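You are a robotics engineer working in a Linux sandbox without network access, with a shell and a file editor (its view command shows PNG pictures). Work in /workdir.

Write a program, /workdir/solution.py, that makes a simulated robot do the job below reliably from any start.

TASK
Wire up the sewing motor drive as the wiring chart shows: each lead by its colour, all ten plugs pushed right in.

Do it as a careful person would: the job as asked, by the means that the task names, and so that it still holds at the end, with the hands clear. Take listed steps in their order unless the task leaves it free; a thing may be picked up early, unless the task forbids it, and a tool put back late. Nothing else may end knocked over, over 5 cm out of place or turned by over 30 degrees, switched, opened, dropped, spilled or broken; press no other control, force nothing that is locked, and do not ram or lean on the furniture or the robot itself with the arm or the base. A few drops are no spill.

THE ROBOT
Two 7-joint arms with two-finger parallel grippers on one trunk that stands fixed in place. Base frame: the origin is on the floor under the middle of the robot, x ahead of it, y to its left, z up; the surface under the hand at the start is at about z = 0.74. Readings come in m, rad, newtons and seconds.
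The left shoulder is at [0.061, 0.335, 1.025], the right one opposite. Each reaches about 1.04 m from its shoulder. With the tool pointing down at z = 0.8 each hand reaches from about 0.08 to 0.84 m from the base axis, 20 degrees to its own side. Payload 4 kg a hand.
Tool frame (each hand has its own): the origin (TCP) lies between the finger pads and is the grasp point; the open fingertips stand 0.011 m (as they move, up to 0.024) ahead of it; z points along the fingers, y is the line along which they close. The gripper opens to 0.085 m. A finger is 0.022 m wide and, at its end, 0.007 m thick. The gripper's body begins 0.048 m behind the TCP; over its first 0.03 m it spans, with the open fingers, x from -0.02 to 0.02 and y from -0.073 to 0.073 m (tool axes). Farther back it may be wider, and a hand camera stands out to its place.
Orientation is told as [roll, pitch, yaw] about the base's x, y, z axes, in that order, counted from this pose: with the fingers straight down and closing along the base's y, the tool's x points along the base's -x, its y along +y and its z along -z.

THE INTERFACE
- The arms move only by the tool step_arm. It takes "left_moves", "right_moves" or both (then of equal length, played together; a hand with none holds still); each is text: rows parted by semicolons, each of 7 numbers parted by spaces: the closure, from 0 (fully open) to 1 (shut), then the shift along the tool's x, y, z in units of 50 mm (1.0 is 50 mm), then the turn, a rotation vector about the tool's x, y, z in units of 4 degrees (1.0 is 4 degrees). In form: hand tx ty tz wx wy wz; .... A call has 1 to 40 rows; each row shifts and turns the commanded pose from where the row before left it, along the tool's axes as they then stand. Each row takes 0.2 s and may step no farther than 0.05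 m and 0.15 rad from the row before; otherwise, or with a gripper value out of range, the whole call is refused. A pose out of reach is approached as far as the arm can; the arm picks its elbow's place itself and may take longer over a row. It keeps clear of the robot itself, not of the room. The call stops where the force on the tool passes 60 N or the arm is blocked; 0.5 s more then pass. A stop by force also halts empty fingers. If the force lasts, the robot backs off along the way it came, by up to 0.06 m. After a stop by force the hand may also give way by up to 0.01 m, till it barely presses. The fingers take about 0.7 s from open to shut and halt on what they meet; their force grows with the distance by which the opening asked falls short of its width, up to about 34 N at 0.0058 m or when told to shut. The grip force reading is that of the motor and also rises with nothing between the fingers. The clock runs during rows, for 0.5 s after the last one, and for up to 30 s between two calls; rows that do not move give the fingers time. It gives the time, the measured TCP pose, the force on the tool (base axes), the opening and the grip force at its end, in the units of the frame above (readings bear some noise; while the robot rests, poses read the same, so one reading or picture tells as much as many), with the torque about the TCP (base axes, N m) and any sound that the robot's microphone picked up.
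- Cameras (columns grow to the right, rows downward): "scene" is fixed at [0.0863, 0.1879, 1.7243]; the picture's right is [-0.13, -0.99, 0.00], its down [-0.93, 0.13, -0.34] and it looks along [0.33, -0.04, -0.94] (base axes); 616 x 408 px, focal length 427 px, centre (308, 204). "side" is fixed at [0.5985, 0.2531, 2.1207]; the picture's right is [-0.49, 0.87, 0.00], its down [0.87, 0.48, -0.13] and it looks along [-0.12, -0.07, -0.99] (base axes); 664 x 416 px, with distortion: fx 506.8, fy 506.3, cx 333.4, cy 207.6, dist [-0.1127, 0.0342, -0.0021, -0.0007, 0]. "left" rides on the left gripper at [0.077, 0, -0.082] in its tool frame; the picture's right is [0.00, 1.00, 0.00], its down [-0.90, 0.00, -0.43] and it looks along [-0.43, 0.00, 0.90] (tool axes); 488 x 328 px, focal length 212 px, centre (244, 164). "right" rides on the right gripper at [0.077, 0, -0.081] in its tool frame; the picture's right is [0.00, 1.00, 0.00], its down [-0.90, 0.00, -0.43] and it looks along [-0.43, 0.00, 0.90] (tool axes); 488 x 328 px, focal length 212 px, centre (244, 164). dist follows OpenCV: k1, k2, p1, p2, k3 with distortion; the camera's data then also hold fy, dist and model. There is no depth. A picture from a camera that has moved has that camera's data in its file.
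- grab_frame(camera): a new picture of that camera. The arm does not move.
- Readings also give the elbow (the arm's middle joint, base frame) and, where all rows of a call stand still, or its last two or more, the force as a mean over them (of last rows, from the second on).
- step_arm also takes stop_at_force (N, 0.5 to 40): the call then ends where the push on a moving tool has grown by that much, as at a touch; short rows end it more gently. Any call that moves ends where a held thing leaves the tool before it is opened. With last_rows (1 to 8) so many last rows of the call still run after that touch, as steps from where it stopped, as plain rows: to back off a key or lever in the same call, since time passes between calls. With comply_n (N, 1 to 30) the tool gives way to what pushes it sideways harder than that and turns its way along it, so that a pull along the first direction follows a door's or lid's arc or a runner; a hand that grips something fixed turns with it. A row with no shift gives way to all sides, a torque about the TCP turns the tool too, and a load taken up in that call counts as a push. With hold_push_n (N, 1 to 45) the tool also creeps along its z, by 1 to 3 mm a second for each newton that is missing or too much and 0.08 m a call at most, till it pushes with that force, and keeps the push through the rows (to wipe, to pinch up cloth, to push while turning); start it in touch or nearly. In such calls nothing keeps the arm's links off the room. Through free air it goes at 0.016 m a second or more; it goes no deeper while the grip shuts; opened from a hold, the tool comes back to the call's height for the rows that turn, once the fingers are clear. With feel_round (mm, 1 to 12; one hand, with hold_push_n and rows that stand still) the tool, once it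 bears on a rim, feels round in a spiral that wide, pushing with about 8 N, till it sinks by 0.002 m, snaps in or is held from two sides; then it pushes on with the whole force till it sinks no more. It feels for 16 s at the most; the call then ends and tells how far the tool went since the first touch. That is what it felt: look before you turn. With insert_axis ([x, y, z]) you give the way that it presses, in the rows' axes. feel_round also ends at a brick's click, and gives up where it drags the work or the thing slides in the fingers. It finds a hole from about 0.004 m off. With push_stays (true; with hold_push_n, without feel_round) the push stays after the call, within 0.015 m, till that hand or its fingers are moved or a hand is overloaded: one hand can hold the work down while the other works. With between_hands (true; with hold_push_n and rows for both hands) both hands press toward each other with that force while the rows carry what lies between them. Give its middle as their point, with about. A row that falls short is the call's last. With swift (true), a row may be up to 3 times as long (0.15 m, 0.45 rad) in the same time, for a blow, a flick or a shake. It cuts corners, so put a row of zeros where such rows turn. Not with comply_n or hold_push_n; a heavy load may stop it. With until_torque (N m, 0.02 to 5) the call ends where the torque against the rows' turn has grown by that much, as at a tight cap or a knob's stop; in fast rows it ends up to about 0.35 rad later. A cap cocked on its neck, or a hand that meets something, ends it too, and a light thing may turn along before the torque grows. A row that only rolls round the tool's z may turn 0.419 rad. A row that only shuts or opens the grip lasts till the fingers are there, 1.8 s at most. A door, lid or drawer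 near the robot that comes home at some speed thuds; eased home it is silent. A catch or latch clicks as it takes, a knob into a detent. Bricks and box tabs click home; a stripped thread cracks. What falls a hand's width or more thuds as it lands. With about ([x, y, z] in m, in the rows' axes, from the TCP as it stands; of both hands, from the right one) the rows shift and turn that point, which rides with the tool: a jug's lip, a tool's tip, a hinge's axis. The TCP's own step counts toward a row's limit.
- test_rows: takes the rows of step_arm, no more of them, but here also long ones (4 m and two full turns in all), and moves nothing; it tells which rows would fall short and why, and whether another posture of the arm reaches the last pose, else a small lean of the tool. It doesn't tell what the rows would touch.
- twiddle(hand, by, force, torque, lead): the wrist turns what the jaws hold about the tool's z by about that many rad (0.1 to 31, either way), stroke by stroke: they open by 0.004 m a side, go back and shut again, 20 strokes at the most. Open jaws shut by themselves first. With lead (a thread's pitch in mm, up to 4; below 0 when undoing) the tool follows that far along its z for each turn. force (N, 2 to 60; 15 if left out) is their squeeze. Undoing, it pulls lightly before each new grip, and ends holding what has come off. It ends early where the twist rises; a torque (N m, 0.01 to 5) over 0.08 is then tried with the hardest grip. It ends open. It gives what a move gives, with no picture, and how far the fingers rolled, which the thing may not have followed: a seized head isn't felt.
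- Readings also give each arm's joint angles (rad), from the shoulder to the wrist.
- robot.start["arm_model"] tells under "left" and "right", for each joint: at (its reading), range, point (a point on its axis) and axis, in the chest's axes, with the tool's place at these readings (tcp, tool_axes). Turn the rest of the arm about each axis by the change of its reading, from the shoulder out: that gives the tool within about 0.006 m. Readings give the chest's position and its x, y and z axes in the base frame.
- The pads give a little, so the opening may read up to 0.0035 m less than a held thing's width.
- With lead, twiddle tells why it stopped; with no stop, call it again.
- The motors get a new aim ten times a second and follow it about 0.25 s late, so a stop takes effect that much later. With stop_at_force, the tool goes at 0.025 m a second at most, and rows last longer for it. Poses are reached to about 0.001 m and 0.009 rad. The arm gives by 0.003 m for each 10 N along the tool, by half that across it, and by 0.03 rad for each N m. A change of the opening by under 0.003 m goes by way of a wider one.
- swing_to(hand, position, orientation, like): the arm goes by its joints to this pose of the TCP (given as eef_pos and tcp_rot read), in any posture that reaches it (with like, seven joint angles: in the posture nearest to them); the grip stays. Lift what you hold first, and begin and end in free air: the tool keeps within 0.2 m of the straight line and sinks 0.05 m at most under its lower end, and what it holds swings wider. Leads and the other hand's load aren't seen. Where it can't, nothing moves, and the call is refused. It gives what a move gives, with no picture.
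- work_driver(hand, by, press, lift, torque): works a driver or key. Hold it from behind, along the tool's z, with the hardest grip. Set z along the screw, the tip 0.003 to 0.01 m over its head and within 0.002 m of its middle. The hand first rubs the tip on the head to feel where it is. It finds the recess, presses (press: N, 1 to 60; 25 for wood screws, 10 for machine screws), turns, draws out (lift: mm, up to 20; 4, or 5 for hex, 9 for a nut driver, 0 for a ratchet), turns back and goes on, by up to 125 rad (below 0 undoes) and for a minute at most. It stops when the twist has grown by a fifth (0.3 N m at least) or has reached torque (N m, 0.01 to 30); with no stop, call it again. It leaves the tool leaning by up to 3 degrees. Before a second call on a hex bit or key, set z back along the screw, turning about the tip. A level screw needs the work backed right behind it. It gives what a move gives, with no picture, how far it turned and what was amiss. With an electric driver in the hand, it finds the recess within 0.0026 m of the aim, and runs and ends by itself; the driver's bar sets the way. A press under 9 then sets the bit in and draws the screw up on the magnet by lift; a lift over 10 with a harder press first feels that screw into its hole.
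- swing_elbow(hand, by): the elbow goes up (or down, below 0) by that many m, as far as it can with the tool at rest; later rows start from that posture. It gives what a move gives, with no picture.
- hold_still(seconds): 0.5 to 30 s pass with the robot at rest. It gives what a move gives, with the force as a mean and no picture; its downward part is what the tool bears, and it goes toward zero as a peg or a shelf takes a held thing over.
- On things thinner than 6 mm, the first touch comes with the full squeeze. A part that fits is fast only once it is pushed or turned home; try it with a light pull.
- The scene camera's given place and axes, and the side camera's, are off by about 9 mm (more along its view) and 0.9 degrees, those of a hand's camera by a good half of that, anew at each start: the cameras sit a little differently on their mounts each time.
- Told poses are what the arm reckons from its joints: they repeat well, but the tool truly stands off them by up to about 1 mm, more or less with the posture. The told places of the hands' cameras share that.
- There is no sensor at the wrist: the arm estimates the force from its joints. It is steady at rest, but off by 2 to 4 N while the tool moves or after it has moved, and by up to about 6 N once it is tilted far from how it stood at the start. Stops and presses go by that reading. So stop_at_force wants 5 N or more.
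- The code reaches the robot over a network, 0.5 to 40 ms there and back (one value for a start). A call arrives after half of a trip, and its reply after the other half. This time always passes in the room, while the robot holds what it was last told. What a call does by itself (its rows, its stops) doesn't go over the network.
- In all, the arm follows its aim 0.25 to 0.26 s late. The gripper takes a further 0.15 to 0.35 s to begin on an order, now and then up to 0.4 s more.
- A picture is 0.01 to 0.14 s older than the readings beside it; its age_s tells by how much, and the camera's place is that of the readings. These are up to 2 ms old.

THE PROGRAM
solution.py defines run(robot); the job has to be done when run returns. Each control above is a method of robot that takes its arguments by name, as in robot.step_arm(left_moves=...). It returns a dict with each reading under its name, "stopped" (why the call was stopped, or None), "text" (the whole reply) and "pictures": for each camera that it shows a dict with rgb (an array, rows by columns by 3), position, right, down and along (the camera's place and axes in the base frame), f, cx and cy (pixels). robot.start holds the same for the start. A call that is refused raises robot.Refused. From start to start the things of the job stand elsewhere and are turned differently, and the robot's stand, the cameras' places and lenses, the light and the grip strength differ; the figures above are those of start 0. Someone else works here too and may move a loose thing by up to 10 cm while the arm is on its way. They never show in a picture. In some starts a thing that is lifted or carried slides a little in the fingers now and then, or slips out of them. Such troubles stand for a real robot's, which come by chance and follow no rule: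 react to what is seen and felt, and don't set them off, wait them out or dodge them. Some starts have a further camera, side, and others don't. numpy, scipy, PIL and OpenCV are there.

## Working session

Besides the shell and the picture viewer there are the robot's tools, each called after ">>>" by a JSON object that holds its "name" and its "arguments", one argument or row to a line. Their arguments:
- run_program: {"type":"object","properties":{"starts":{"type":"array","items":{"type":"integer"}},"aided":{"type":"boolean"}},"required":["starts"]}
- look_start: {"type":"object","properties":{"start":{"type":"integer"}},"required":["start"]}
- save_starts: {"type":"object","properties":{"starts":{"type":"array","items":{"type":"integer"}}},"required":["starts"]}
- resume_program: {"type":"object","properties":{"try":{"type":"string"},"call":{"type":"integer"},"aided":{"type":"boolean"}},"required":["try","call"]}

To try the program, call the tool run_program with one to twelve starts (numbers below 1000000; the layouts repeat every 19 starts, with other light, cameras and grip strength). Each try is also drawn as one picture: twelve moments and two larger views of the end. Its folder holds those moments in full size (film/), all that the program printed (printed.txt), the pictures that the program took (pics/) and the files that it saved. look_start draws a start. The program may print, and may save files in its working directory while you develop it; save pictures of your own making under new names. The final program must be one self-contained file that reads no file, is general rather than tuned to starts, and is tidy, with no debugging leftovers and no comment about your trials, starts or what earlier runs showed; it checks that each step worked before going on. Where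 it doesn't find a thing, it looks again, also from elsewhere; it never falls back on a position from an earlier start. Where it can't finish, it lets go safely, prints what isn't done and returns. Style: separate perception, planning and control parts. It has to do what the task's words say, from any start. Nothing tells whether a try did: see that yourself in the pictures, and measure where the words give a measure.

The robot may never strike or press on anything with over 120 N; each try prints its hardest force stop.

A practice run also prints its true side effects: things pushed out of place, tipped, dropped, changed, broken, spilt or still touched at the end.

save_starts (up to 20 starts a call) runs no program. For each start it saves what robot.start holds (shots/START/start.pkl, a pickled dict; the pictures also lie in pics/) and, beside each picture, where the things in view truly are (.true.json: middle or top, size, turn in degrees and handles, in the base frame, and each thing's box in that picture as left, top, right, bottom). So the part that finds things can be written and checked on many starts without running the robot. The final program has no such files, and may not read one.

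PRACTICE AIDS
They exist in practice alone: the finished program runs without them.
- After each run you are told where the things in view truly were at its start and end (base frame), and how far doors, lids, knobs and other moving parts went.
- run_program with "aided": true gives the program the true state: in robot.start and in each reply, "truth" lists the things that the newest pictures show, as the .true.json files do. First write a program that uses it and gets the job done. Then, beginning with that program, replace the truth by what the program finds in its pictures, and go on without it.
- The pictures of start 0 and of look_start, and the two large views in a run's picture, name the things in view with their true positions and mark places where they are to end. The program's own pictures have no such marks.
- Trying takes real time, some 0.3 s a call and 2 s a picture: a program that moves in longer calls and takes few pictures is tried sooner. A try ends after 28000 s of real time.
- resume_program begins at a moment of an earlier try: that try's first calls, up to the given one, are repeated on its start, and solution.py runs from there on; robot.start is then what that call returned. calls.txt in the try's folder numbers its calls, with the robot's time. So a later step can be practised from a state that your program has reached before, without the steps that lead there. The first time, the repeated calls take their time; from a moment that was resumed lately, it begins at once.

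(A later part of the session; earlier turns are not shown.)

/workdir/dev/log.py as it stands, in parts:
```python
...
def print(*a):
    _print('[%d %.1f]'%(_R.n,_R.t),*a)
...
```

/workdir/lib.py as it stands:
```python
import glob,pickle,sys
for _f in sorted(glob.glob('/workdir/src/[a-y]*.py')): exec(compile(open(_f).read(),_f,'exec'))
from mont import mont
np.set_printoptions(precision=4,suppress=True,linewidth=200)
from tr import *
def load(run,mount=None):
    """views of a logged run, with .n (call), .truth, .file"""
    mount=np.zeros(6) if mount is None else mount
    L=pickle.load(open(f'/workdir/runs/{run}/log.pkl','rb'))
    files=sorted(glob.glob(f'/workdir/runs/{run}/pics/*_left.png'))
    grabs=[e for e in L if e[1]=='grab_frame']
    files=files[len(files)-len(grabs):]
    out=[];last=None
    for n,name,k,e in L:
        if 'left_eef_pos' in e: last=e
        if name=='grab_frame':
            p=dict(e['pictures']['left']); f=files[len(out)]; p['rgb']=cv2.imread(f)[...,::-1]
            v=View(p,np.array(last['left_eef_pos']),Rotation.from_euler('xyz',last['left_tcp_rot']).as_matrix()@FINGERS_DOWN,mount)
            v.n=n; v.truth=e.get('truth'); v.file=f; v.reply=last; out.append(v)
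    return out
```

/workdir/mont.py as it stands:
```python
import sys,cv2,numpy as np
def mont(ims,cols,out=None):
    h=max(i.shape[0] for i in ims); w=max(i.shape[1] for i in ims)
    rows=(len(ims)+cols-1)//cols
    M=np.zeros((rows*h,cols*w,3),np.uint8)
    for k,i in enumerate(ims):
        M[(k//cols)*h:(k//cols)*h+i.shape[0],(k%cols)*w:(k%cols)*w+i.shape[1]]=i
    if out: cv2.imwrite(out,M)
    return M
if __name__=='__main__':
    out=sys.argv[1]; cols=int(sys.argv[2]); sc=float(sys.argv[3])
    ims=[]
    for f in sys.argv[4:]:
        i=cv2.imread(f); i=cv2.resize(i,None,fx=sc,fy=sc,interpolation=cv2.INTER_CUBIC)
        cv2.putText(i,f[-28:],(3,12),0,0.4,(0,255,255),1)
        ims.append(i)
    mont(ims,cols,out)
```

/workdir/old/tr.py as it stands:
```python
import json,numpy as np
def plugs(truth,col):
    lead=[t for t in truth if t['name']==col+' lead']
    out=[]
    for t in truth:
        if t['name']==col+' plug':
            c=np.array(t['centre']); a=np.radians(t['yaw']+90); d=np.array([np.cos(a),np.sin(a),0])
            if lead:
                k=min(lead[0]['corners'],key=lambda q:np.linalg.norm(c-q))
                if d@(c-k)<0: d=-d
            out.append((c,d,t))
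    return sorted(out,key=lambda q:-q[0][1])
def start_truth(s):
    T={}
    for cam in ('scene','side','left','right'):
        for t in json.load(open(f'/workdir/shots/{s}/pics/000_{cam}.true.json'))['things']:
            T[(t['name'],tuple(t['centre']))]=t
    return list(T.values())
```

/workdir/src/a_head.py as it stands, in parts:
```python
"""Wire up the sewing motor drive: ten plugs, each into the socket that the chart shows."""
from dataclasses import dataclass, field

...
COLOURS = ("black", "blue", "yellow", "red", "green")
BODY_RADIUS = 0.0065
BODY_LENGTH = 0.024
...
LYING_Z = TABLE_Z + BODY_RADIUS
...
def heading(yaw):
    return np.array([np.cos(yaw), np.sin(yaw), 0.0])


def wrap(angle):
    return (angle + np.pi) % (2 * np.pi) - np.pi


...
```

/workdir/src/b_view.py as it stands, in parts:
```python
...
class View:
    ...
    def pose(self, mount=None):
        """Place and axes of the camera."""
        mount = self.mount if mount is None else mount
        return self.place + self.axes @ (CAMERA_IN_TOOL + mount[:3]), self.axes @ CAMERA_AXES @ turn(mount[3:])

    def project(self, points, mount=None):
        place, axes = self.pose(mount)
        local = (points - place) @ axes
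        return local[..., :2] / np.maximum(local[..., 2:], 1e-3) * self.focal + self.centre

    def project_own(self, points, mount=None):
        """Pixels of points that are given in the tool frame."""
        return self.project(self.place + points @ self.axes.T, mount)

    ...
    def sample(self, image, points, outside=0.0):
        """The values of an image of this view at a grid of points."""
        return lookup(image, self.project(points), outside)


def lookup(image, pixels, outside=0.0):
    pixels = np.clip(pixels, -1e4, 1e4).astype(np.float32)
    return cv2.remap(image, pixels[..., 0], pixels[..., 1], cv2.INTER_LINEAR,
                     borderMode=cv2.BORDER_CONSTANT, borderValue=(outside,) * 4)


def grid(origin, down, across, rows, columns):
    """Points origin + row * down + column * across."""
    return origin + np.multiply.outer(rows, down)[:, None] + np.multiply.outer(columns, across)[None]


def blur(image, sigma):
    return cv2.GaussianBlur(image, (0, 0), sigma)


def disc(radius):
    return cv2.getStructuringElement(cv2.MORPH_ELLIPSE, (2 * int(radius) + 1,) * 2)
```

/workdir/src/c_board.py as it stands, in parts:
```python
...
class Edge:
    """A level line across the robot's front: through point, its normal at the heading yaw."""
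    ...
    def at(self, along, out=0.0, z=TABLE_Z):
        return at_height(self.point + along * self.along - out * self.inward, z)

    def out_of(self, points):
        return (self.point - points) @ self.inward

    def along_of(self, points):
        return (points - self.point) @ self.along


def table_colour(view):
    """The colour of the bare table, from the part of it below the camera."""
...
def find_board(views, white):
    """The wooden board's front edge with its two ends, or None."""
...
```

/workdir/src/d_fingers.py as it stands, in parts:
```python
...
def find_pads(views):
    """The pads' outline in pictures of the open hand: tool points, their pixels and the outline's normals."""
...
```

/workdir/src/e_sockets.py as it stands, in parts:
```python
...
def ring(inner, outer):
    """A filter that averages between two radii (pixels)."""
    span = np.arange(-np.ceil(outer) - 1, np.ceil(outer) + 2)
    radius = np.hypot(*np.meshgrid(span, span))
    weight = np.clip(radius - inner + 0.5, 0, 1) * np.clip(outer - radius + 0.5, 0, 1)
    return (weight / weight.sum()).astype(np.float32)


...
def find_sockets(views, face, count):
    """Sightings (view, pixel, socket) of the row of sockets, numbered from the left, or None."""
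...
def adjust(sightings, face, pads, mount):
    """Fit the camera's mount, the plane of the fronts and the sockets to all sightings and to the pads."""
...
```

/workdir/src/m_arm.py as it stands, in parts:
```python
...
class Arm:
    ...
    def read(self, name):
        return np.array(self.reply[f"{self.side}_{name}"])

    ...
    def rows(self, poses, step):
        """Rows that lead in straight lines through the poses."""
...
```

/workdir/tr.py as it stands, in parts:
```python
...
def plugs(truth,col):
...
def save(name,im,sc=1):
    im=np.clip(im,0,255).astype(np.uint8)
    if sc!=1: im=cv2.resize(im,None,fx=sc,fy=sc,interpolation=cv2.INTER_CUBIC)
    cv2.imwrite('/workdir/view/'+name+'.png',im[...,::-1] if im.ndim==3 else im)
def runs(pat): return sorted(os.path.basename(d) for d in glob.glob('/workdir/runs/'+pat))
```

View /workdir/view/a.png

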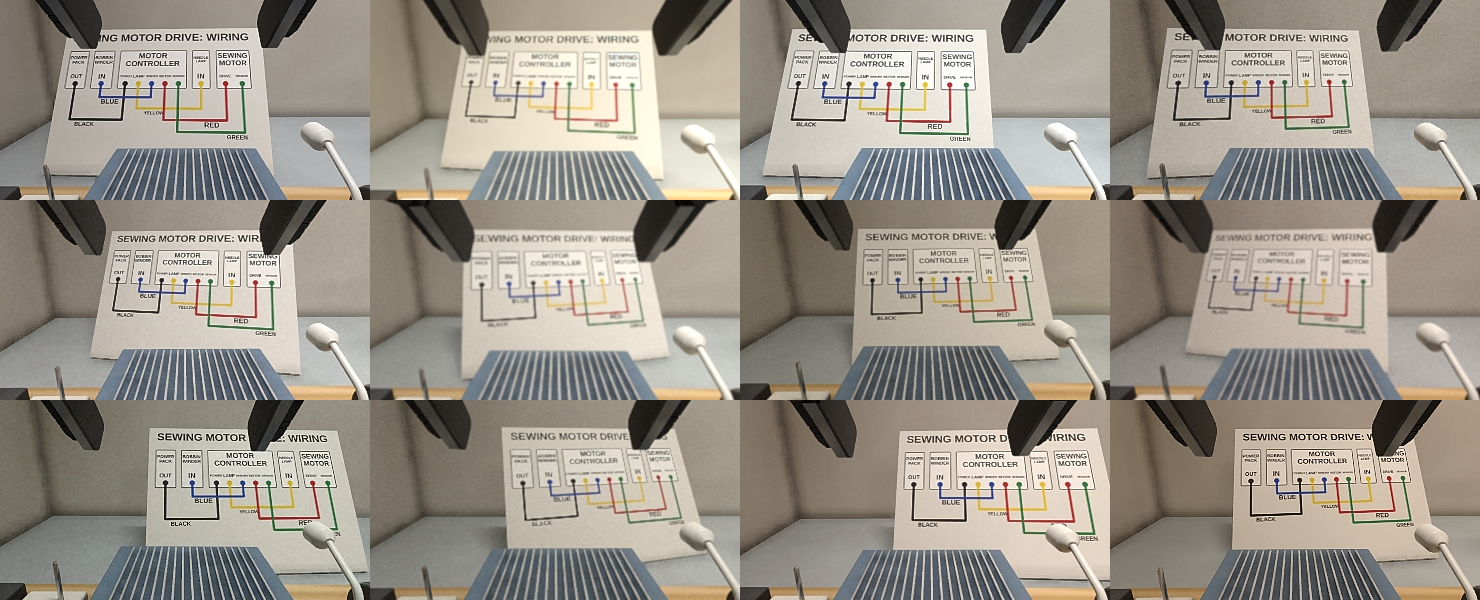

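```bash
cd /workdir && cat > src/f_chart.py <<'E'


# ------------------------------------------------------------------ perception: colours and the chart

def ink_of(image, radius):
    """How much of each primary is missing, compared with the light ground within radius (pixels)."""
    ground = blur(cv2.morphologyEx(blur(image, 1.0), cv2.MORPH_CLOSE, disc(radius)), radius / 3)
    return 1 - image / np.maximum(ground, 1.0)


def colour_of(ink):
    """The index into COLOURS that fits the ink best."""
    return np.argmax(ink @ (INKS / np.linalg.norm(INKS, axis=1, keepdims=True)).T, -1)


def read_chart(view):
    """The colour that belongs into each socket, from the left, or None.

    Below the chart's row of sockets, a level line crosses two strokes of each colour and nothing else.
    """
    upright = np.ascontiguousarray(view.rgb[::-1, ::-1])
    ink = cv2.GaussianBlur(ink_of(upright, 5), (3, 3), 0.6)
    height, width = ink.shape[:2]
    wanted = sorted(2 * list(range(len(COLOURS))))
    votes = Counter()
    for slope in np.arange(-0.12, 0.121, 0.015):
        sheared = cv2.warpAffine(ink, np.array([[1, 0, 0], [slope, 1, -slope * width / 2]]), (width, height))
        depth, colour = sheared.max(2), colour_of(sheared)
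        strokes = (depth == ndimage.maximum_filter1d(depth, 5, 1)) & (depth > 0.15)
        for row in np.flatnonzero(strokes.sum(1) >= len(wanted)):
            crossed = colour[row, strokes[row]].tolist()
            for first in range(len(crossed) - len(wanted) + 1):
                order = crossed[first:first + len(wanted)]
                if sorted(order) == wanted:
                    votes[tuple(order)] += 1
    (order, most), (_, second) = (votes.most_common(2) + [(None, 0)] * 2)[:2]
    return list(order) if most >= 4 and most > 2 * second else None
E
sed -i 's/^from dataclasses import dataclass, field/from collections import Counter\nfrom dataclasses import dataclass, field/' src/a_head.py
sed -i 's/^BODY_RADIUS = /INKS = np.array([[1.0, 1.0, 1.0], [0.85, 0.7, 0.3], [0.05, 0.2, 0.85], [0.2, 0.85, 0.85], [0.85, 0.45, 0.7]])\nBODY_RADIUS = /' src/a_head.py
cat > t4.py <<'E'
from lib import *
import lib,time
src=open('src/f_chart.py').read().replace("    (order, most)","    print(votes.most_common(3))\n    (order, most)")
exec(src,lib.__dict__)
for r in runs('00[78]*'):
    V=load(r); t=time.time()
    print(r,lib.read_chart(V[1]),round(time.time()-t,2))
E
python3 t4.py
```

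```text
[]
007_start13 None 0.27
[((0, 1, 0, 2, 1, 3, 4, 2, 3, 4), 12), ((1, 0, 0, 2, 1, 3, 4, 2, 3, 4), 1)]
007_start21 [0, 1, 0, 2, 1, 3, 4, 2, 3, 4] 0.26
[]
007_start4 None 0.24
[((0, 1, 0, 2, 1, 3, 4, 2, 3, 4), 6), ((0, 1, 1, 0, 2, 3, 4, 2, 3, 4), 4), ((1, 1, 0, 2, 3, 4, 2, 3, 4, 0), 4)]
008_start10 None 0.27
[((0, 1, 0, 2, 1, 3, 4, 2, 3, 4), 8), ((1, 0, 2, 1, 3, 4, 0, 2, 3, 4), 2), ((1, 0, 0, 2, 1, 3, 4, 2, 3, 4), 1)]
008_start19 [0, 1, 0, 2, 1, 3, 4, 2, 3, 4] 0.24
[((0, 1, 0, 2, 1, 3, 4, 2, 3, 4), 9), ((1, 0, 2, 1, 3, 4, 2, 3, 4, 0), 9), ((1, 1, 0, 2, 3, 4, 2, 3, 4, 0), 8)]
008_start2 None 0.27
[]
008_start20 None 0.27
[((0, 1, 1, 0, 2, 3, 4, 2, 3, 4), 1), ((1, 1, 0, 2, 3, 4, 2, 3, 4, 0), 1), ((0, 1, 0, 2, 1, 3, 4, 2, 3, 4), 1)]
008_start23 None 0.29
[]
008_start28 None 0.24
[]
008_start3 None 0.25
[]
008_start30 None 0.24
[((0, 1, 0, 2, 1, 3, 4, 2, 3, 4), 55), ((1, 0, 2, 1, 3, 4, 2, 3, 4, 0), 47), ((1, 1, 0, 2, 3, 4, 2, 3, 4, 0), 5)]
008_start5 None 0.3
[]
008_start6 None 0.27
[((0, 1, 0, 2, 1, 3, 4, 2, 3, 4), 25), ((1, 0, 2, 1, 3, 4, 2, 3, 4, 0), 7), ((1, 0, 0, 2, 1, 3, 4, 2, 3, 4), 4)]
008_start7 [0, 1, 0, 2, 1, 3, 4, 2, 3, 4] 0.28
[]
008_start8 None 0.28
```

```bash
cd /workdir && python3 - <<'E'
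from lib import *
ims=[]
for r in ['008_start20','008_start3','008_start8','008_start30']:
    v=load(r)[1]
    up=np.ascontiguousarray(v.rgb[::-1,::-1])
    ink=blur(ink_of(up,5),1.0)
    pal=np.array([[0,0,0],[0,0,255],[255,255,0],[255,0,0],[0,200,0]])
    c=pal[colour_of(ink)]; c[ink.max(2)<0.15]=255
    ims.append(np.hstack([(255*(1-ink))[110:215,110:420],c[110:215,110:420]]))
save('a',np.vstack(ims),2)
E
```

```text
(no output)
```

View /workdir/view/a.png

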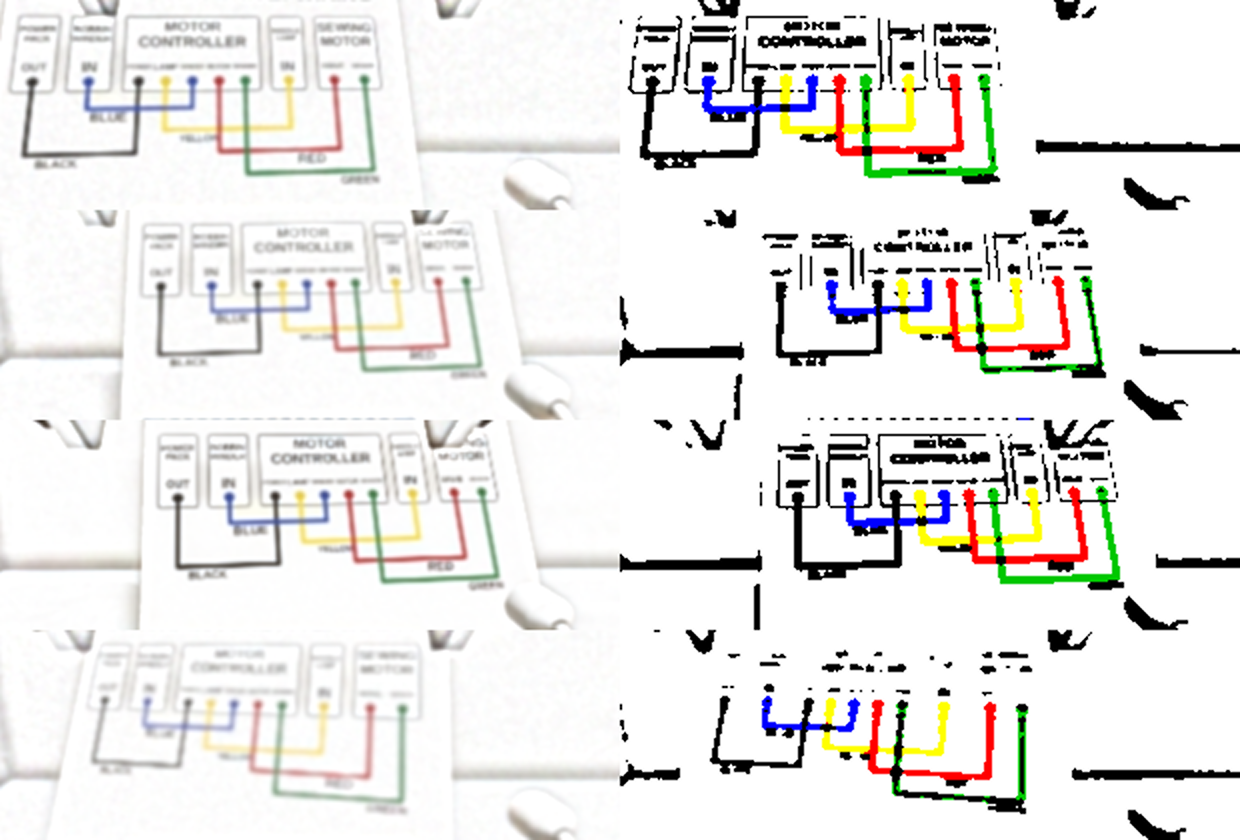

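```bash
cd /workdir && cat > src/f_chart.py <<'E'


# ------------------------------------------------------------------ perception: colours and the chart

def ink_of(image, radius):
    """How much of each primary is missing, compared with the light ground within radius (pixels)."""
    ground = blur(cv2.morphologyEx(blur(image, 1.0), cv2.MORPH_CLOSE, disc(radius)), radius / 3)
    return 1 - image / np.maximum(ground, 1.0)


def tint_of(ink):
    """Hue as the angle of a complex number, and the colour's strength as its size."""
    return -ink @ np.exp(2j * np.pi / 3 * np.arange(3)).astype(np.complex64)


def colour_of(ink, least=0.15):
    """The index into COLOURS that fits the ink best: black where its tint is less than least."""
    tint = tint_of(ink)
    nearest = np.argmax((tint[..., None] * np.exp(-1j * np.radians(HUES)).astype(np.complex64)).real, -1)
    return np.where(np.abs(tint) > least * ink.max(-1), nearest + 1, 0)


def read_chart(view):
    """The colour that belongs into each socket, from the left, or None.

    The chart marks the sockets with a row of dots, two of each colour.
    """
    upright = np.ascontiguousarray(view.rgb[::-1, ::-1])
    ink = blur(ink_of(upright, 5), 1.2)
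    height, width = ink.shape[:2]
    wanted = sorted(2 * list(range(len(COLOURS))))
    votes = Counter()
    for slope in np.arange(-0.12, 0.121, 0.015):
        sheared = cv2.warpAffine(ink, np.array([[1, 0, 0], [slope, 1, -slope * width / 2]]), (width, height))
        depth, colour = sheared.max(2), colour_of(sheared)
        dots = depth - ndimage.grey_opening(depth, (1, 11))
        dots *= dots == ndimage.maximum_filter1d(dots, 7, 1)
        for row in np.flatnonzero((dots > 0.15).sum(1) >= len(wanted)):
            *best, spare = np.argsort(-dots[row])[:len(wanted) + 1]
            order = colour[row, sorted(best)].tolist()
            if sorted(order) == wanted:
                votes[tuple(order)] += (dots[row, best[-1]] - dots[row, spare]) ** 2
    (order, most), (_, second) = (votes.most_common(2) + [(None, 0)] * 2)[:2]
    return list(order) if most > 0.05 and most > 3 * second else None
E
sed -i 's/^INKS = .*/HUES = np.array([225.0, 48.0, 0.0, 130.0])/' src/a_head.py; python3 t4.py 2>&1 | sed 's/np.float32//g'
python3 - <<'E'
from lib import *
D=pickle.load(open('cal.pkl','rb'))
for r in D:
    V=load(r,D[r][2]); out=[]
    for c in COLOURS:
        vals=[]
        for v in V[8:10]:
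            ink=ink_of(v.rgb,12)
            for p,d,t in plugs(v.truth,c):
                u=v.project(p)
                if 10<u[0]<478 and 10<u[1]<190: vals.append(cv2.getRectSubPix(ink,(3,3),tuple(map(float,u))).mean((0,1)))
        vals=np.array(vals); t=tint_of(vals)
        out.append('%s %3d±%2d r%.2f-%.2f d%.2f'%(c[:3],np.degrees(np.angle(t.mean()))%360,np.degrees(np.angle(t/t.mean())).std(),(abs(t)/vals.max(1)).min(),(abs(t)/vals.max(1)).max(),vals.max(1).min()))
    print(r[4:],*out,sep=' | ')
E
```

```text
[((0, 1, 0, 2, 1, 3, 4, 2, 3, 4), (0.85740906)), ((0, 1, 1, 0, 2, 3, 4, 2, 3, 4), (0.0031165425)), ((1, 0, 2, 1, 3, 4, 2, 3, 4, 0), (1.6427748e-11))]
007_start13 [0, 1, 0, 2, 1, 3, 4, 2, 3, 4] 0.42
[((0, 1, 0, 2, 1, 3, 4, 2, 3, 4), (2.6739116))]
007_start21 [0, 1, 0, 2, 1, 3, 4, 2, 3, 4] 0.44
[((0, 1, 0, 2, 1, 3, 4, 2, 3, 4), (1.2440994)), ((0, 0, 1, 1, 3, 4, 2, 3, 4, 2), (0.008167593)), ((0, 1, 2, 1, 3, 4, 2, 3, 4, 0), (0.004522695))]
007_start4 [0, 1, 0, 2, 1, 3, 4, 2, 3, 4] 0.39
[((0, 1, 0, 2, 1, 3, 4, 2, 3, 4), (6.276788)), ((0, 0, 1, 2, 1, 3, 4, 2, 3, 4), (0.093244135)), ((1, 0, 2, 1, 3, 4, 0, 2, 3, 4), (0.0012187776))]
008_start10 [0, 1, 0, 2, 1, 3, 4, 2, 3, 4] 0.41
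[((0, 1, 0, 2, 1, 3, 4, 2, 3, 4), (1.9000014)), ((2, 0, 1, 0, 1, 3, 4, 2, 3, 4), (0.005174802))]
008_start19 [0, 1, 0, 2, 1, 3, 4, 2, 3, 4] 0.4
[((0, 1, 0, 2, 1, 3, 4, 2, 3, 4), (6.5584574)), ((0, 1, 1, 0, 2, 3, 4, 2, 3, 4), (0.033507712)), ((1, 0, 0, 2, 1, 3, 4, 2, 3, 4), (9.434196e-06))]
008_start2 [0, 1, 0, 2, 1, 3, 4, 2, 3, 4] 0.42
[((0, 1, 0, 2, 1, 3, 4, 2, 3, 4), (1.1395011)), ((0, 0, 1, 1, 2, 3, 4, 2, 3, 4), (0.03501414)), ((0, 0, 1, 2, 1, 3, 4, 2, 3, 4), (0.00997876))]
008_start20 [0, 1, 0, 2, 1, 3, 4, 2, 3, 4] 0.56
[((0, 1, 0, 2, 1, 3, 4, 2, 3, 4), (3.863782)), ((0, 1, 1, 0, 2, 3, 4, 2, 3, 4), (0.008797022)), ((0, 1, 2, 1, 3, 4, 2, 3, 4, 0), (0.0018912099))]
008_start23 [0, 1, 0, 2, 1, 3, 4, 2, 3, 4] 0.43
[((0, 1, 0, 2, 1, 3, 4, 2, 3, 4), (1.1427727)), ((0, 1, 1, 0, 2, 3, 4, 2, 3, 4), (0.0014743112))]
008_start28 [0, 1, 0, 2, 1, 3, 4, 2, 3, 4] 0.41
[((0, 1, 0, 2, 1, 3, 4, 2, 3, 4), (2.5704033)), ((0, 0, 1, 1, 2, 3, 4, 2, 3, 4), (0.006439748)), ((0, 1, 1, 0, 2, 3, 4, 2, 3, 4), (0.0023613984))]
008_start3 [0, 1, 0, 2, 1, 3, 4, 2, 3, 4] 0.43
[((0, 1, 0, 2, 1, 3, 4, 2, 3, 4), (1.0625429))]
008_start30 [0, 1, 0, 2, 1, 3, 4, 2, 3, 4] 0.42
[((0, 1, 0, 2, 1, 3, 4, 2, 3, 4), (6.136907)), ((0, 1, 1, 0, 2, 3, 4, 2, 3, 4), (0.046545096)), ((0, 0, 1, 1, 2, 3, 4, 2, 3, 4), (0.0076646605))]
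008_start5 [0, 1, 0, 2, 1, 3, 4, 2, 3, 4] 0.44
[((0, 1, 0, 2, 1, 3, 4, 2, 3, 4), (1.5964679)), ((0, 0, 1, 1, 2, 3, 4, 2, 3, 4), (0.0037284524))]
008_start6 [0, 1, 0, 2, 1, 3, 4, 2, 3, 4] 0.42
[((0, 1, 0, 2, 1, 3, 4, 2, 3, 4), (6.634284)), ((0, 1, 1, 0, 2, 3, 4, 2, 3, 4), (0.007633029)), ((0, 0, 1, 2, 1, 3, 4, 2, 3, 4), (0.0021141567))]
008_start7 [0, 1, 0, 2, 1, 3, 4, 2, 3, 4] 0.43
[((0, 1, 0, 2, 1, 3, 4, 2, 3, 4), (4.8000574)), ((0, 1, 1, 0, 2, 3, 4, 2, 3, 4), (0.008281803)), ((0, 0, 1, 2, 1, 3, 4, 2, 3, 4), (0.0035358751))]
008_start8 [0, 1, 0, 2, 1, 3, 4, 2, 3, 4] 0.42Traceback (most recent call last):
  File "<stdin>", line 12, in <module>
  File "/workdir/src/f_chart.py", line 13, in tint_of
    return -ink @ np.exp(2j * np.pi / 3 * np.arange(3)).astype(np.complex64)
           ~~~~~^~~~~~~~~~~~~~~~~~~~~~~~~~~~~~~~~~~~~~~~~~~~~~~~~~~~~~~~~~~~
ValueError: matmul: Input operand 1 has a mismatch in its core dimension 0, with gufunc signature (n?,k),(k,m?)->(n?,m?) (size 3 is different from 0)
```

```bash
cd /workdir && python3 - <<'E'
from lib import *
D=pickle.load(open('cal.pkl','rb'))
ims=[]
for r in runs('008*'):
    V=load(r,D[r][2]); out=[]
    for c in COLOURS:
        vals=[]
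        for v in V[8:10]:
            ink=ink_of(v.rgb,12)
            for p,d,t in plugs(v.truth,c):
                u=v.project(p)
                if 10<u[0]<478 and 10<u[1]<190: vals.append(cv2.getRectSubPix(ink,(3,3),tuple(map(float,u))).mean((0,1)))
        if not vals: continue
        vals=np.array(vals); t=tint_of(vals)
        out.append('%s %3d±%2d r%.2f-%.2f d%.2f'%(c[:3],np.degrees(np.angle(t.mean()))%360,np.degrees(np.angle(t/t.mean())).std(),(abs(t)/vals.max(1)).min(),(abs(t)/vals.max(1)).max(),vals.max(1).min()))
    print(r[4:],*out,sep=' | ')
    if r in('008_start19','008_start30','008_start10'): ims+=[V[8].rgb.astype(np.uint8),V[9].rgb.astype(np.uint8)]
save('a',mont(ims[::2]+ims[1::2],3))
E
```

```text
start10 | bla 252±58 r0.02-0.04 d0.45 | blu 222± 2 r1.00-1.18 d0.44 | yel  56± 0 r1.14-1.28 d0.41 | red 358± 0 r1.02-1.10 d0.53 | gre 133± 4 r0.47-0.56 d0.46
start19 | bla  15± 1 r0.03-0.06 d0.40 | blu 228± 1 r0.83-0.97 d0.38 | yel  57± 2 r1.05-1.28 d0.40 | red   0± 0 r1.01-1.07 d0.48 | gre 131± 4 r0.51-0.55 d0.48
start2 | bla 335± 7 r0.02-0.03 d0.44 | blu 227± 1 r0.91-1.03 d0.47 | yel  56± 0 r1.15-1.26 d0.46 | red 358± 0 r1.07-1.22 d0.47 | gre 133± 0 r0.55-0.58 d0.41
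start20 | bla 357±12 r0.03-0.08 d0.40 | blu 230± 0 r0.84-0.98 d0.44 | yel  55± 0 r1.10-1.29 d0.45 | red 358± 0 r1.10-1.12 d0.44 | gre 133± 0 r0.50-0.57 d0.53
start23 | bla   0± 9 r0.03-0.05 d0.40 | blu 228± 0 r0.89-1.00 d0.42 | yel  55± 2 r1.06-1.19 d0.46 | red 358± 0 r1.04-1.29 d0.44 | gre 134± 2 r0.67-0.73 d0.39
start28 | bla 358±12 r0.01-0.04 d0.40 | blu 229± 1 r0.83-0.98 d0.41 | yel  57± 0 r1.11-1.22 d0.36 | red 359± 0 r1.02-1.05 d0.57 | gre 132± 1 r0.56-0.67 d0.45
start3 | bla   6±11 r0.03-0.05 d0.50 | blu 228± 1 r0.86-1.05 d0.41 | yel  55± 0 r1.10-1.19 d0.51 | red 359± 1 r1.02-1.05 d0.49 | gre 132± 2 r0.44-0.56 d0.49
start30 | bla 203±82 r0.03-0.14 d0.34 | blu 224± 3 r0.91-1.09 d0.38 | yel  55± 0 r1.15-1.15 d0.46 | red 359± 0 r1.04-1.06 d0.44 | gre 131± 2 r0.36-0.54 d0.63
start5 | bla  38±37 r0.00-0.02 d0.55 | blu 228± 1 r0.87-0.98 d0.50 | yel  55± 0 r1.15-1.20 d0.57 | red 359± 0 r1.09-1.25 d0.42 | gre 134± 2 r0.53-0.80 d0.41
start6 | bla 325±21 r0.00-0.04 d0.43 | blu 226± 1 r0.93-1.01 d0.41 | yel  55± 0 r1.14-1.28 d0.46 | red 359± 0 r1.04-1.12 d0.43 | gre 132± 2 r0.44-0.62 d0.57
start7 | bla   0± 3 r0.03-0.04 d0.41 | blu 229± 1 r0.93-1.16 d0.37 | yel  56± 0 r1.11-1.25 d0.48 | red 359± 0 r1.08-1.11 d0.49 | gre 131± 2 r0.35-0.55 d0.56
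start8 | bla  14± 2 r0.04-0.07 d0.54 | blu 227± 1 r0.88-0.96 d0.49 | yel  55± 1 r1.06-1.27 d0.48 | red   0± 0 r1.03-1.22 d0.36 | gre 130± 1 r0.52-0.59 d0.58
```

View /workdir/view/a.png

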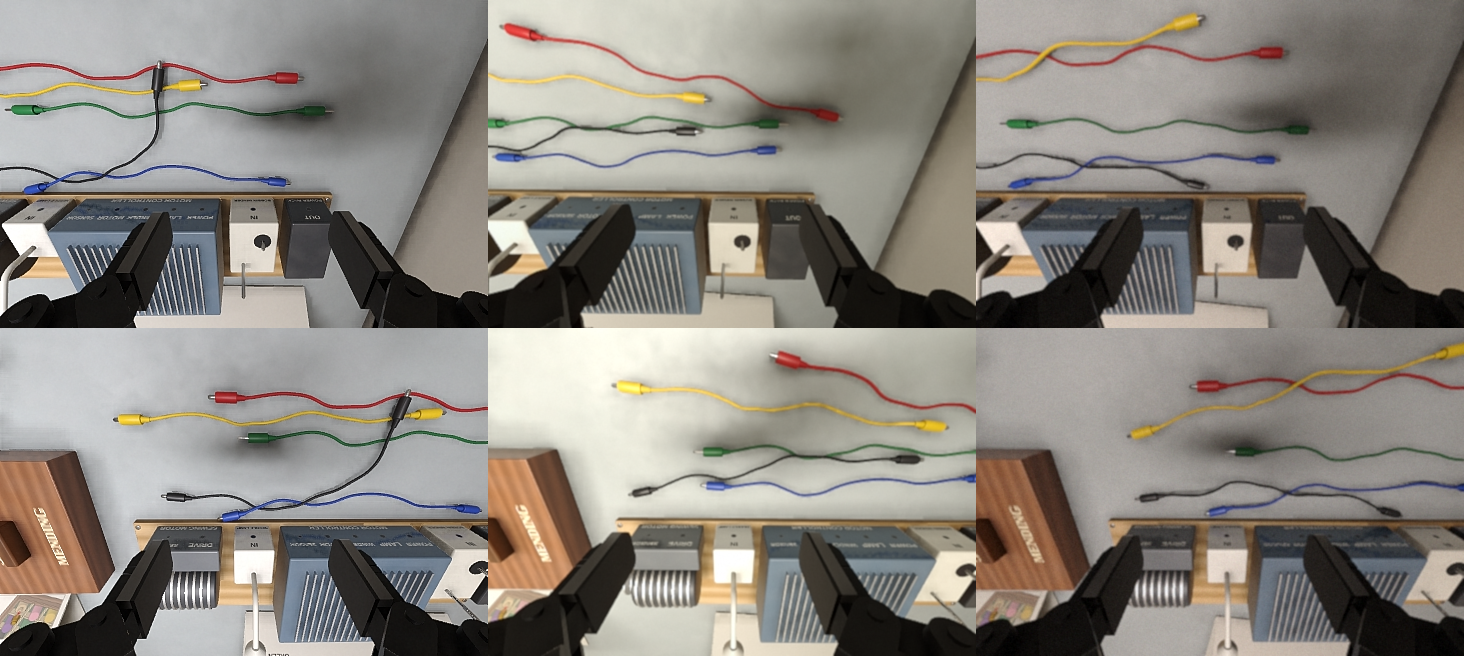

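```bash
cd /workdir && sed -i 's/^HUES = .*/HUES = np.array([227.0, 54.0, 359.0, 132.0])/' src/a_head.py && cat > src/g_leads.py <<'E'


# ------------------------------------------------------------------ perception: the leads on the table

@dataclass
class Plug:
    """A plug that lies on the table: the middle of its body and the heading of its pin."""
    colour: int
    centre: np.ndarray
    yaw: float
    score: float


def patch(along, across, step=0.0015):
    """Points that cover two stripes, mirrored about an axis, as (along, across) rows."""
    one, other = (np.linspace(low, high, int((high - low) / step) + 2) for low, high in (along, across))
    return np.stack(np.meshgrid(one, np.r_[other, -other]), -1).reshape(-1, 2)


PLUG_PATTERN = [(patch((-0.0105, 0.0105), (0.001, 0.0055)), 0.75),
                (patch((-0.0300, -0.014), (0.0005, 0.0015)), 0.25),
                (patch((-0.0120, 0.0120), (0.0085, 0.0105)), -0.4),
                (patch((-0.0260, -0.016), (0.0060, 0.0080)), -0.2),
                (patch((0.01400, 0.0190), (0.0040, 0.0065)), -0.2),
                (patch((0.02700, 0.0340), (0.0005, 0.0030)), -0.2)]


class Map:
    """The table in front of the board as one picture shows it, in cells of a millimetre.

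    leads holds a layer for each colour, from 0 to 1; bulky marks large things.
    """
    CELL = 0.001

    def __init__(self, view, face, white):
        self.face, self.camera = face, view.pose()[0]
        self.corner = face.at(face.right - 0.15, 0.0, LYING_Z)
        self.points = grid(self.corner, -face.inward, face.along,
                           np.arange(0, 0.33, self.CELL), np.arange(0, face.left - face.right + 0.3, self.CELL))
        open_part = np.ones(view.rgb.shape[:2], np.float32)
        open_part[int(view.project_own(np.array([0.011, 0.0, 0.011]))[1]) - 4:] = 0
        open_part[:, :2] = open_part[:, -2:] = open_part[:2] = 0
        along = face.along_of(self.points)
        on_board = (face.out_of(self.points) < BOARD_LIP) & (along > face.right - 0.01) & (along < face.left + 0.01)
        self.seen = (view.sample(open_part, self.points) > 0.99) & ~on_board
        flat = view.sample(view.rgb / white, self.points) * self.seen[..., None]

        light = cv2.dilate(blur(flat.min(2), 1.0), disc(15))
        ground = blur(cv2.erode(np.where(self.seen, light, 9).astype(np.float32), disc(15)).clip(0.05, 1.5), 2.0)
        tint = tint_of(-flat) / np.maximum(flat.max(2), 0.1)
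        self.bulky = cv2.morphologyEx((np.abs(tint) > 0.25).astype(np.uint8), cv2.MORPH_OPEN, disc(14))
        self.bulky = cv2.dilate(self.bulky, disc(4)) > 0
        layers = [ramp(1 - flat.max(2) / ground, 0.25, 0.5) * ramp(np.abs(tint), 0.3, 0.15)]
        for hue in np.radians(HUES):
            layers.append(ramp(np.abs(tint), 0.15, 0.4) * ramp(np.abs(np.angle(tint * np.exp(-1j * hue))), 0.45, 0.25))
        self.leads = [(layer * (self.seen & ~self.bulky)).astype(np.float32) for layer in layers]
        self.anything = np.max(self.leads, 0)

    def cells(self, points):
        return (points - self.corner) @ np.array([self.face.along, -self.face.inward]).T / self.CELL

    def under(self, layer, pattern, centres, yaws, outside=0.0):
        """A layer's values under a pattern of (along, across) rows, a row of values for each pose."""
        yaws = np.atleast_1d(yaws)[:, None] - self.face.yaw
        along, across = pattern.T / self.CELL
        offsets = np.stack([along * np.sin(yaws) + across * np.cos(yaws),
                            across * np.sin(yaws) - along * np.cos(yaws)], -1)
        return lookup(layer.astype(np.float32), self.cells(np.atleast_2d(centres))[:, None] + offsets, outside)

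    def plug_fit(self, colour, centres, yaws):
        own = self.leads[colour]
        hidden = np.maximum(own, 0.5 * np.maximum(self.anything, ~self.seen))
        return sum(weight * self.under(hidden if weight > 0 else own, pattern, centres, yaws).mean(1)
                   for pattern, weight in PLUG_PATTERN)

    def plugs(self, colour):
        thick = blur(self.leads[colour], 4.0)
        found = []
        for row, column in np.argwhere((thick == ndimage.maximum_filter(thick, 21)) & (thick > 0.55)):
            centre, yaw = self.points[row, column], 0.0
            for shift, twist in ((0.003, np.pi / 12), (0.001, 0.05), (0.0004, 0.02)):
                twists = np.arange(-12, 12) if twist > 0.1 else np.arange(-3, 4)
                ahead, aside, turned = (each.ravel() for each in np.meshgrid(np.arange(-2, 3), np.arange(-2, 3), twists))
                centres, yaws = centre + shift * np.c_[ahead, aside, 0 * ahead], yaw + twist * turned
                scores = self.plug_fit(colour, centres, yaws)
                centre, yaw = centres[scores.argmax()], yaws[scores.argmax()]
            if scores.max() > 0.5:
                found.append(Plug(colour, centre, wrap(yaw), scores.max()))
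        return found


def ramp(values, none, full):
    return np.clip((values - none) / (full - none), 0, 1)
E
sed -i 's/^LYING_Z = .*/LYING_Z = TABLE_Z + BODY_RADIUS\nBOARD_LIP = 0.008/' src/a_head.py
cat >> lib.py <<'E'
PAL=np.array([[0,0,0],[0,0,255],[230,200,0],[255,0,0],[0,170,0]],np.float32)
def draw(m,P=()):
    im=np.full(m.seen.shape+(3,),255,np.float32); im[~m.seen]=200; im[m.bulky]=(255,200,255)
    for l,c in zip(m.leads,PAL): im=im*(1-l[...,None])+c*l[...,None]
    im=np.ascontiguousarray(im.astype(np.uint8))
    for p in P:
        h=heading(p.yaw); s=heading(p.yaw+np.pi/2)
        q=m.cells(np.array([p.centre+a*h+b*s for a,b in((-.012,-.009),(.012,-.009),(.03,0),(.012,.009),(-.012,.009))]))
        cv2.polylines(im,[(q*16).astype(np.int32)],True,(255,0,255),1,cv2.LINE_AA,4)
    return np.ascontiguousarray(im[:,::-1])
def calibrated(r):
    V=load(r); pads,m=find_pads(V[:8])
    for v in V: v.mount=m
    white=table_colour(V[0]); e=find_board(V[:1],white)
    face=Edge(e.at(0,-0.003),e.yaw,e.left,e.right)
    m,face,so,res=adjust(find_sockets(V[2:8],face,10),face,pads,m)
    for v in V: v.mount=m
    return V,face,white,so
def true_plugs(truth,col):
    out=[]
    lead=[t for t in truth if t['name']==col+' lead']
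    for t in truth:
        if t['name']==col+' plug':
            c=np.array(t['centre']); 
            if not lead: continue
            k=np.array(min(lead[0]['corners'],key=lambda q:np.linalg.norm(c-q)))
            d=c-k; d/=np.linalg.norm(d)
            out.append((c+d*(-0.001 if col=='green' else 0.0015),np.arctan2(d[1],d[0])))
    return out
E
cat > t5.py <<'E'
from lib import *
import time
ims=[]
for r in runs('008*'):
    V,face,white,so=calibrated(r); E=[];extra=[];found=set();t=time.time()
    for v in V[8:10]:
        m=Map(v,face,white); P=[p for c in range(5) for p in m.plugs(c)]
        for p in P:
            T=true_plugs(V[0].truth+v.truth,COLOURS[p.colour]); c,y=min(T,key=lambda q:np.linalg.norm(q[0]-p.centre))
            d=p.centre-c
            if np.linalg.norm(d)>0.01: extra.append((COLOURS[p.colour],p.centre.round(3)[:2],round(float(p.score),2)))
            else: E.append((d@heading(y)*1000,d@heading(y+np.pi/2)*1000,np.degrees(wrap(p.yaw-y)),p.score*100)); found.add(tuple(c))
        if r[9:] in sys.argv: ims.append(draw(m,P))
    E=np.array(E)
    print(r,len(found),E.mean(0).round(1),E.std(0).round(1),np.abs(E[:,:3]).max(0).round(1),E[:,3].min().round(),extra,round(time.time()-t,1))
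save('a',mont(ims,2))
E
python3 t5.py 10 30 19
```

```text
008_start10 10 [ 0.5 -0.2 -0.  93.1] [1.7 1.4 2.3 7.6] [5.1 2.1 4.8] 75.0 [('blue', array([ 0.524, -0.077]), 0.57)] 0.5
008_start19 10 [-0.2  0.4  0.8 90.6] [2.6 2.3 1.1 9.3] [9.4 3.2 3.4] 70.0 [('green', array([ 0.391, -0.004]), 0.68)] 0.5
008_start2 10 [ 0.4  0.3  0.8 94.2] [1.6 0.4 1.8 6. ] [4.8 0.8 4. ] 80.0 [('black', array([0.482, 0.488]), 0.59), ('blue', array([ 0.452, -0.06 ]), 0.56), ('blue', array([ 0.448, -0.043]), 0.63), ('blue', array([0.445, 0.257]), 0.83)] 0.5
008_start20 10 [ 0.8  0.2  0.3 95.5] [0.5 0.6 1.8 4.7] [1.5 1.3 4. ] 85.0 [('black', array([0.547, 0.488]), 0.51), ('black', array([0.544, 0.488]), 0.55), ('red', array([0.336, 0.184]), 0.73)] 0.5
008_start23 10 [-0.8  0.2  0.8 92.4] [2.3 1.1 1.8 7.9] [8.6 1.9 3.8] 72.0 [('blue', array([ 0.607, -0.154]), 0.67), ('yellow', array([0.556, 0.002]), 0.63), ('yellow', array([0.552, 0.   ]), 0.66), ('yellow', array([ 0.511, -0.012]), 0.61), ('yellow', array([ 0.508, -0.014]), 0.63), ('yellow', array([0.553, 0.001]), 0.6), ('red', array([0.548, 0.016]), 0.61)] 0.5
008_start28 10 [ 0.1 -0.7  0.1 88.6] [ 1.   0.9  2.1 12.5] [2.6 2.5 5.2] 59.0 [('black', array([0.53 , 0.106]), 0.62), ('blue', array([ 0.478, -0.099]), 0.54)] 0.4
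008_start3 10 [ 0.1  0.3  1.  93.7] [1.4 0.5 1.6 5.9] [3.2 1.5 3.3] 83.0 [('blue', array([0.507, 0.278]), 0.69)] 0.4
008_start30 10 [-0.4  0.2  0.4 91.3] [2.  1.4 1.2 9. ] [7.  3.5 2.9] 73.0 [('black', array([0.476, 0.144]), 0.54), ('black', array([0.465, 0.128]), 0.55), ('black', array([0.453, 0.019]), 0.61), ('black', array([ 0.449, -0.008]), 0.51), ('blue', array([0.442, 0.257]), 0.64)] 0.5
008_start5 10 [ 0.6 -0.   0.9 96.8] [1.1 0.8 1.4 3.1] [2.9 1.7 3.4] 87.0 [('blue', array([0.421, 0.298]), 0.88)] 0.4
008_start6 10 [-0.7  0.2  1.5 93.3] [3.2 0.4 1.2 7.3] [9.5 1.  3. ] 76.0 [('black', array([0.494, 0.489]), 0.53), ('black', array([0.397, 0.1  ]), 0.54)] 0.4
008_start7 10 [ 0.6  0.1  1.1 94.9] [1.8 1.1 2.  6. ] [4.3 2.8 3.8] 78.0 [('black', array([ 0.549, -0.215]), 0.75), ('blue', array([0.528, 0.245]), 0.95)] 0.4
008_start8 10 [  0.2   0.5 -10.9  92. ] [ 2.6  0.9 43.4 11.8] [  8.5   2.  173.3] 55.0 [] 0.4
```

View /workdir/view/a.png

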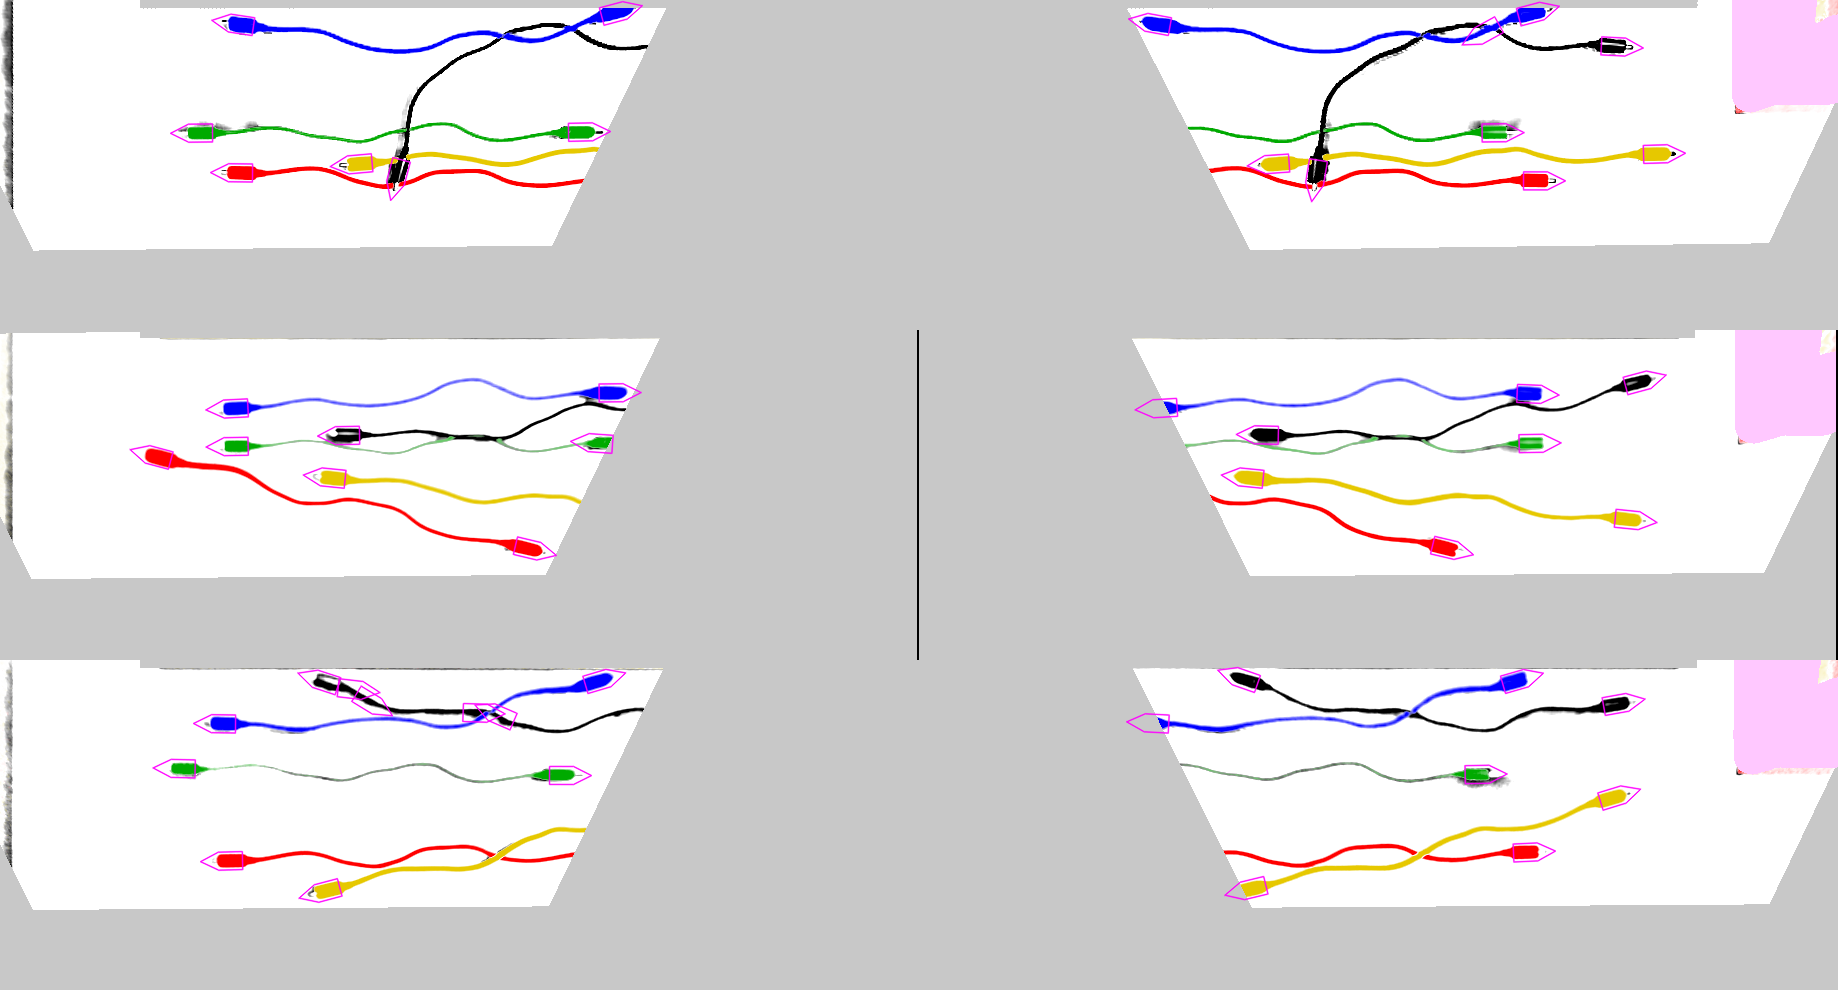

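```bash
cd /workdir && ls src dev && python3 - <<'E'
from lib import *
# raw tint strength and darkness on plug bodies and on cables, per colour
for r in ['008_start10','008_start19','008_start30','008_start28','008_start23','008_start5']:
    V,face,white,so=calibrated(r); out=[]
    for ci,c in enumerate(COLOURS):
        vals=[]
        for v in V[8:10]:
            for p,y in true_plugs(v.truth,c):
                u=v.project(p)
                if 30<u[0]<458 and 10<u[1]<185:
                    pts=grid(p,heading(y),heading(y+np.pi/2),np.linspace(-.008,.008,9),np.linspace(-.004,.004,5))
                    vals.append(v.sample(v.rgb/white,pts).reshape(-1,3))
        f=np.vstack(vals); t=np.abs(tint_of(-f))/f.max(1)
        out.append('%s s%.2f/%.2f v%.2f/%.2f/%.2f'%(c[:3],*np.percentile(t,[10,50]),*np.percentile(f.max(1),[10,50,90])))
    print(r[4:],*out,sep=' | ')
E
```

```text
dev:
log.py
survey.py

src:
a_head.py
b_view.py
c_board.py
d_fingers.py
e_sockets.py
f_chart.py
g_leads.py
k_arm.py
m_arm.py
start10 | bla s0.02/0.04 v0.19/0.30/0.59 | blu s0.53/0.61 v0.70/0.83/0.94 | yel s0.56/0.69 v1.13/1.27/1.39 | red s0.57/0.73 v0.65/0.87/1.02 | gre s0.32/0.47 v0.29/0.33/0.54
start19 | bla s0.01/0.05 v0.25/0.39/0.60 | blu s0.25/0.44 v0.63/0.83/1.08 | yel s0.44/0.57 v0.94/1.11/1.20 | red s0.53/0.68 v0.51/0.84/1.07 | gre s0.16/0.39 v0.32/0.47/0.65
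start30 | bla s0.03/0.05 v0.21/0.29/0.46 | blu s0.42/0.56 v0.73/0.91/1.06 | yel s0.57/0.68 v1.07/1.23/1.36 | red s0.61/0.72 v0.71/0.80/0.90 | gre s0.26/0.44 v0.30/0.35/0.78
start28 | bla s0.01/0.02 v0.24/0.36/0.60 | blu s0.41/0.52 v0.69/0.86/1.00 | yel s0.51/0.63 v1.08/1.22/1.41 | red s0.60/0.71 v0.51/0.88/1.05 | gre s0.28/0.39 v0.40/0.56/0.86
start23 | bla s0.02/0.04 v0.16/0.24/0.55 | blu s0.42/0.58 v0.61/0.79/1.01 | yel s0.58/0.67 v0.94/1.13/1.23 | red s0.60/0.72 v0.63/0.82/0.97 | gre s0.28/0.44 v0.36/0.52/0.70
start5 | bla s0.01/0.04 v0.11/0.20/0.50 | blu s0.49/0.62 v0.60/0.80/1.00 | yel s0.63/0.73 v0.97/1.17/1.30 | red s0.54/0.72 v0.75/0.91/1.03 | gre s0.38/0.53 v0.32/0.45/0.71
```

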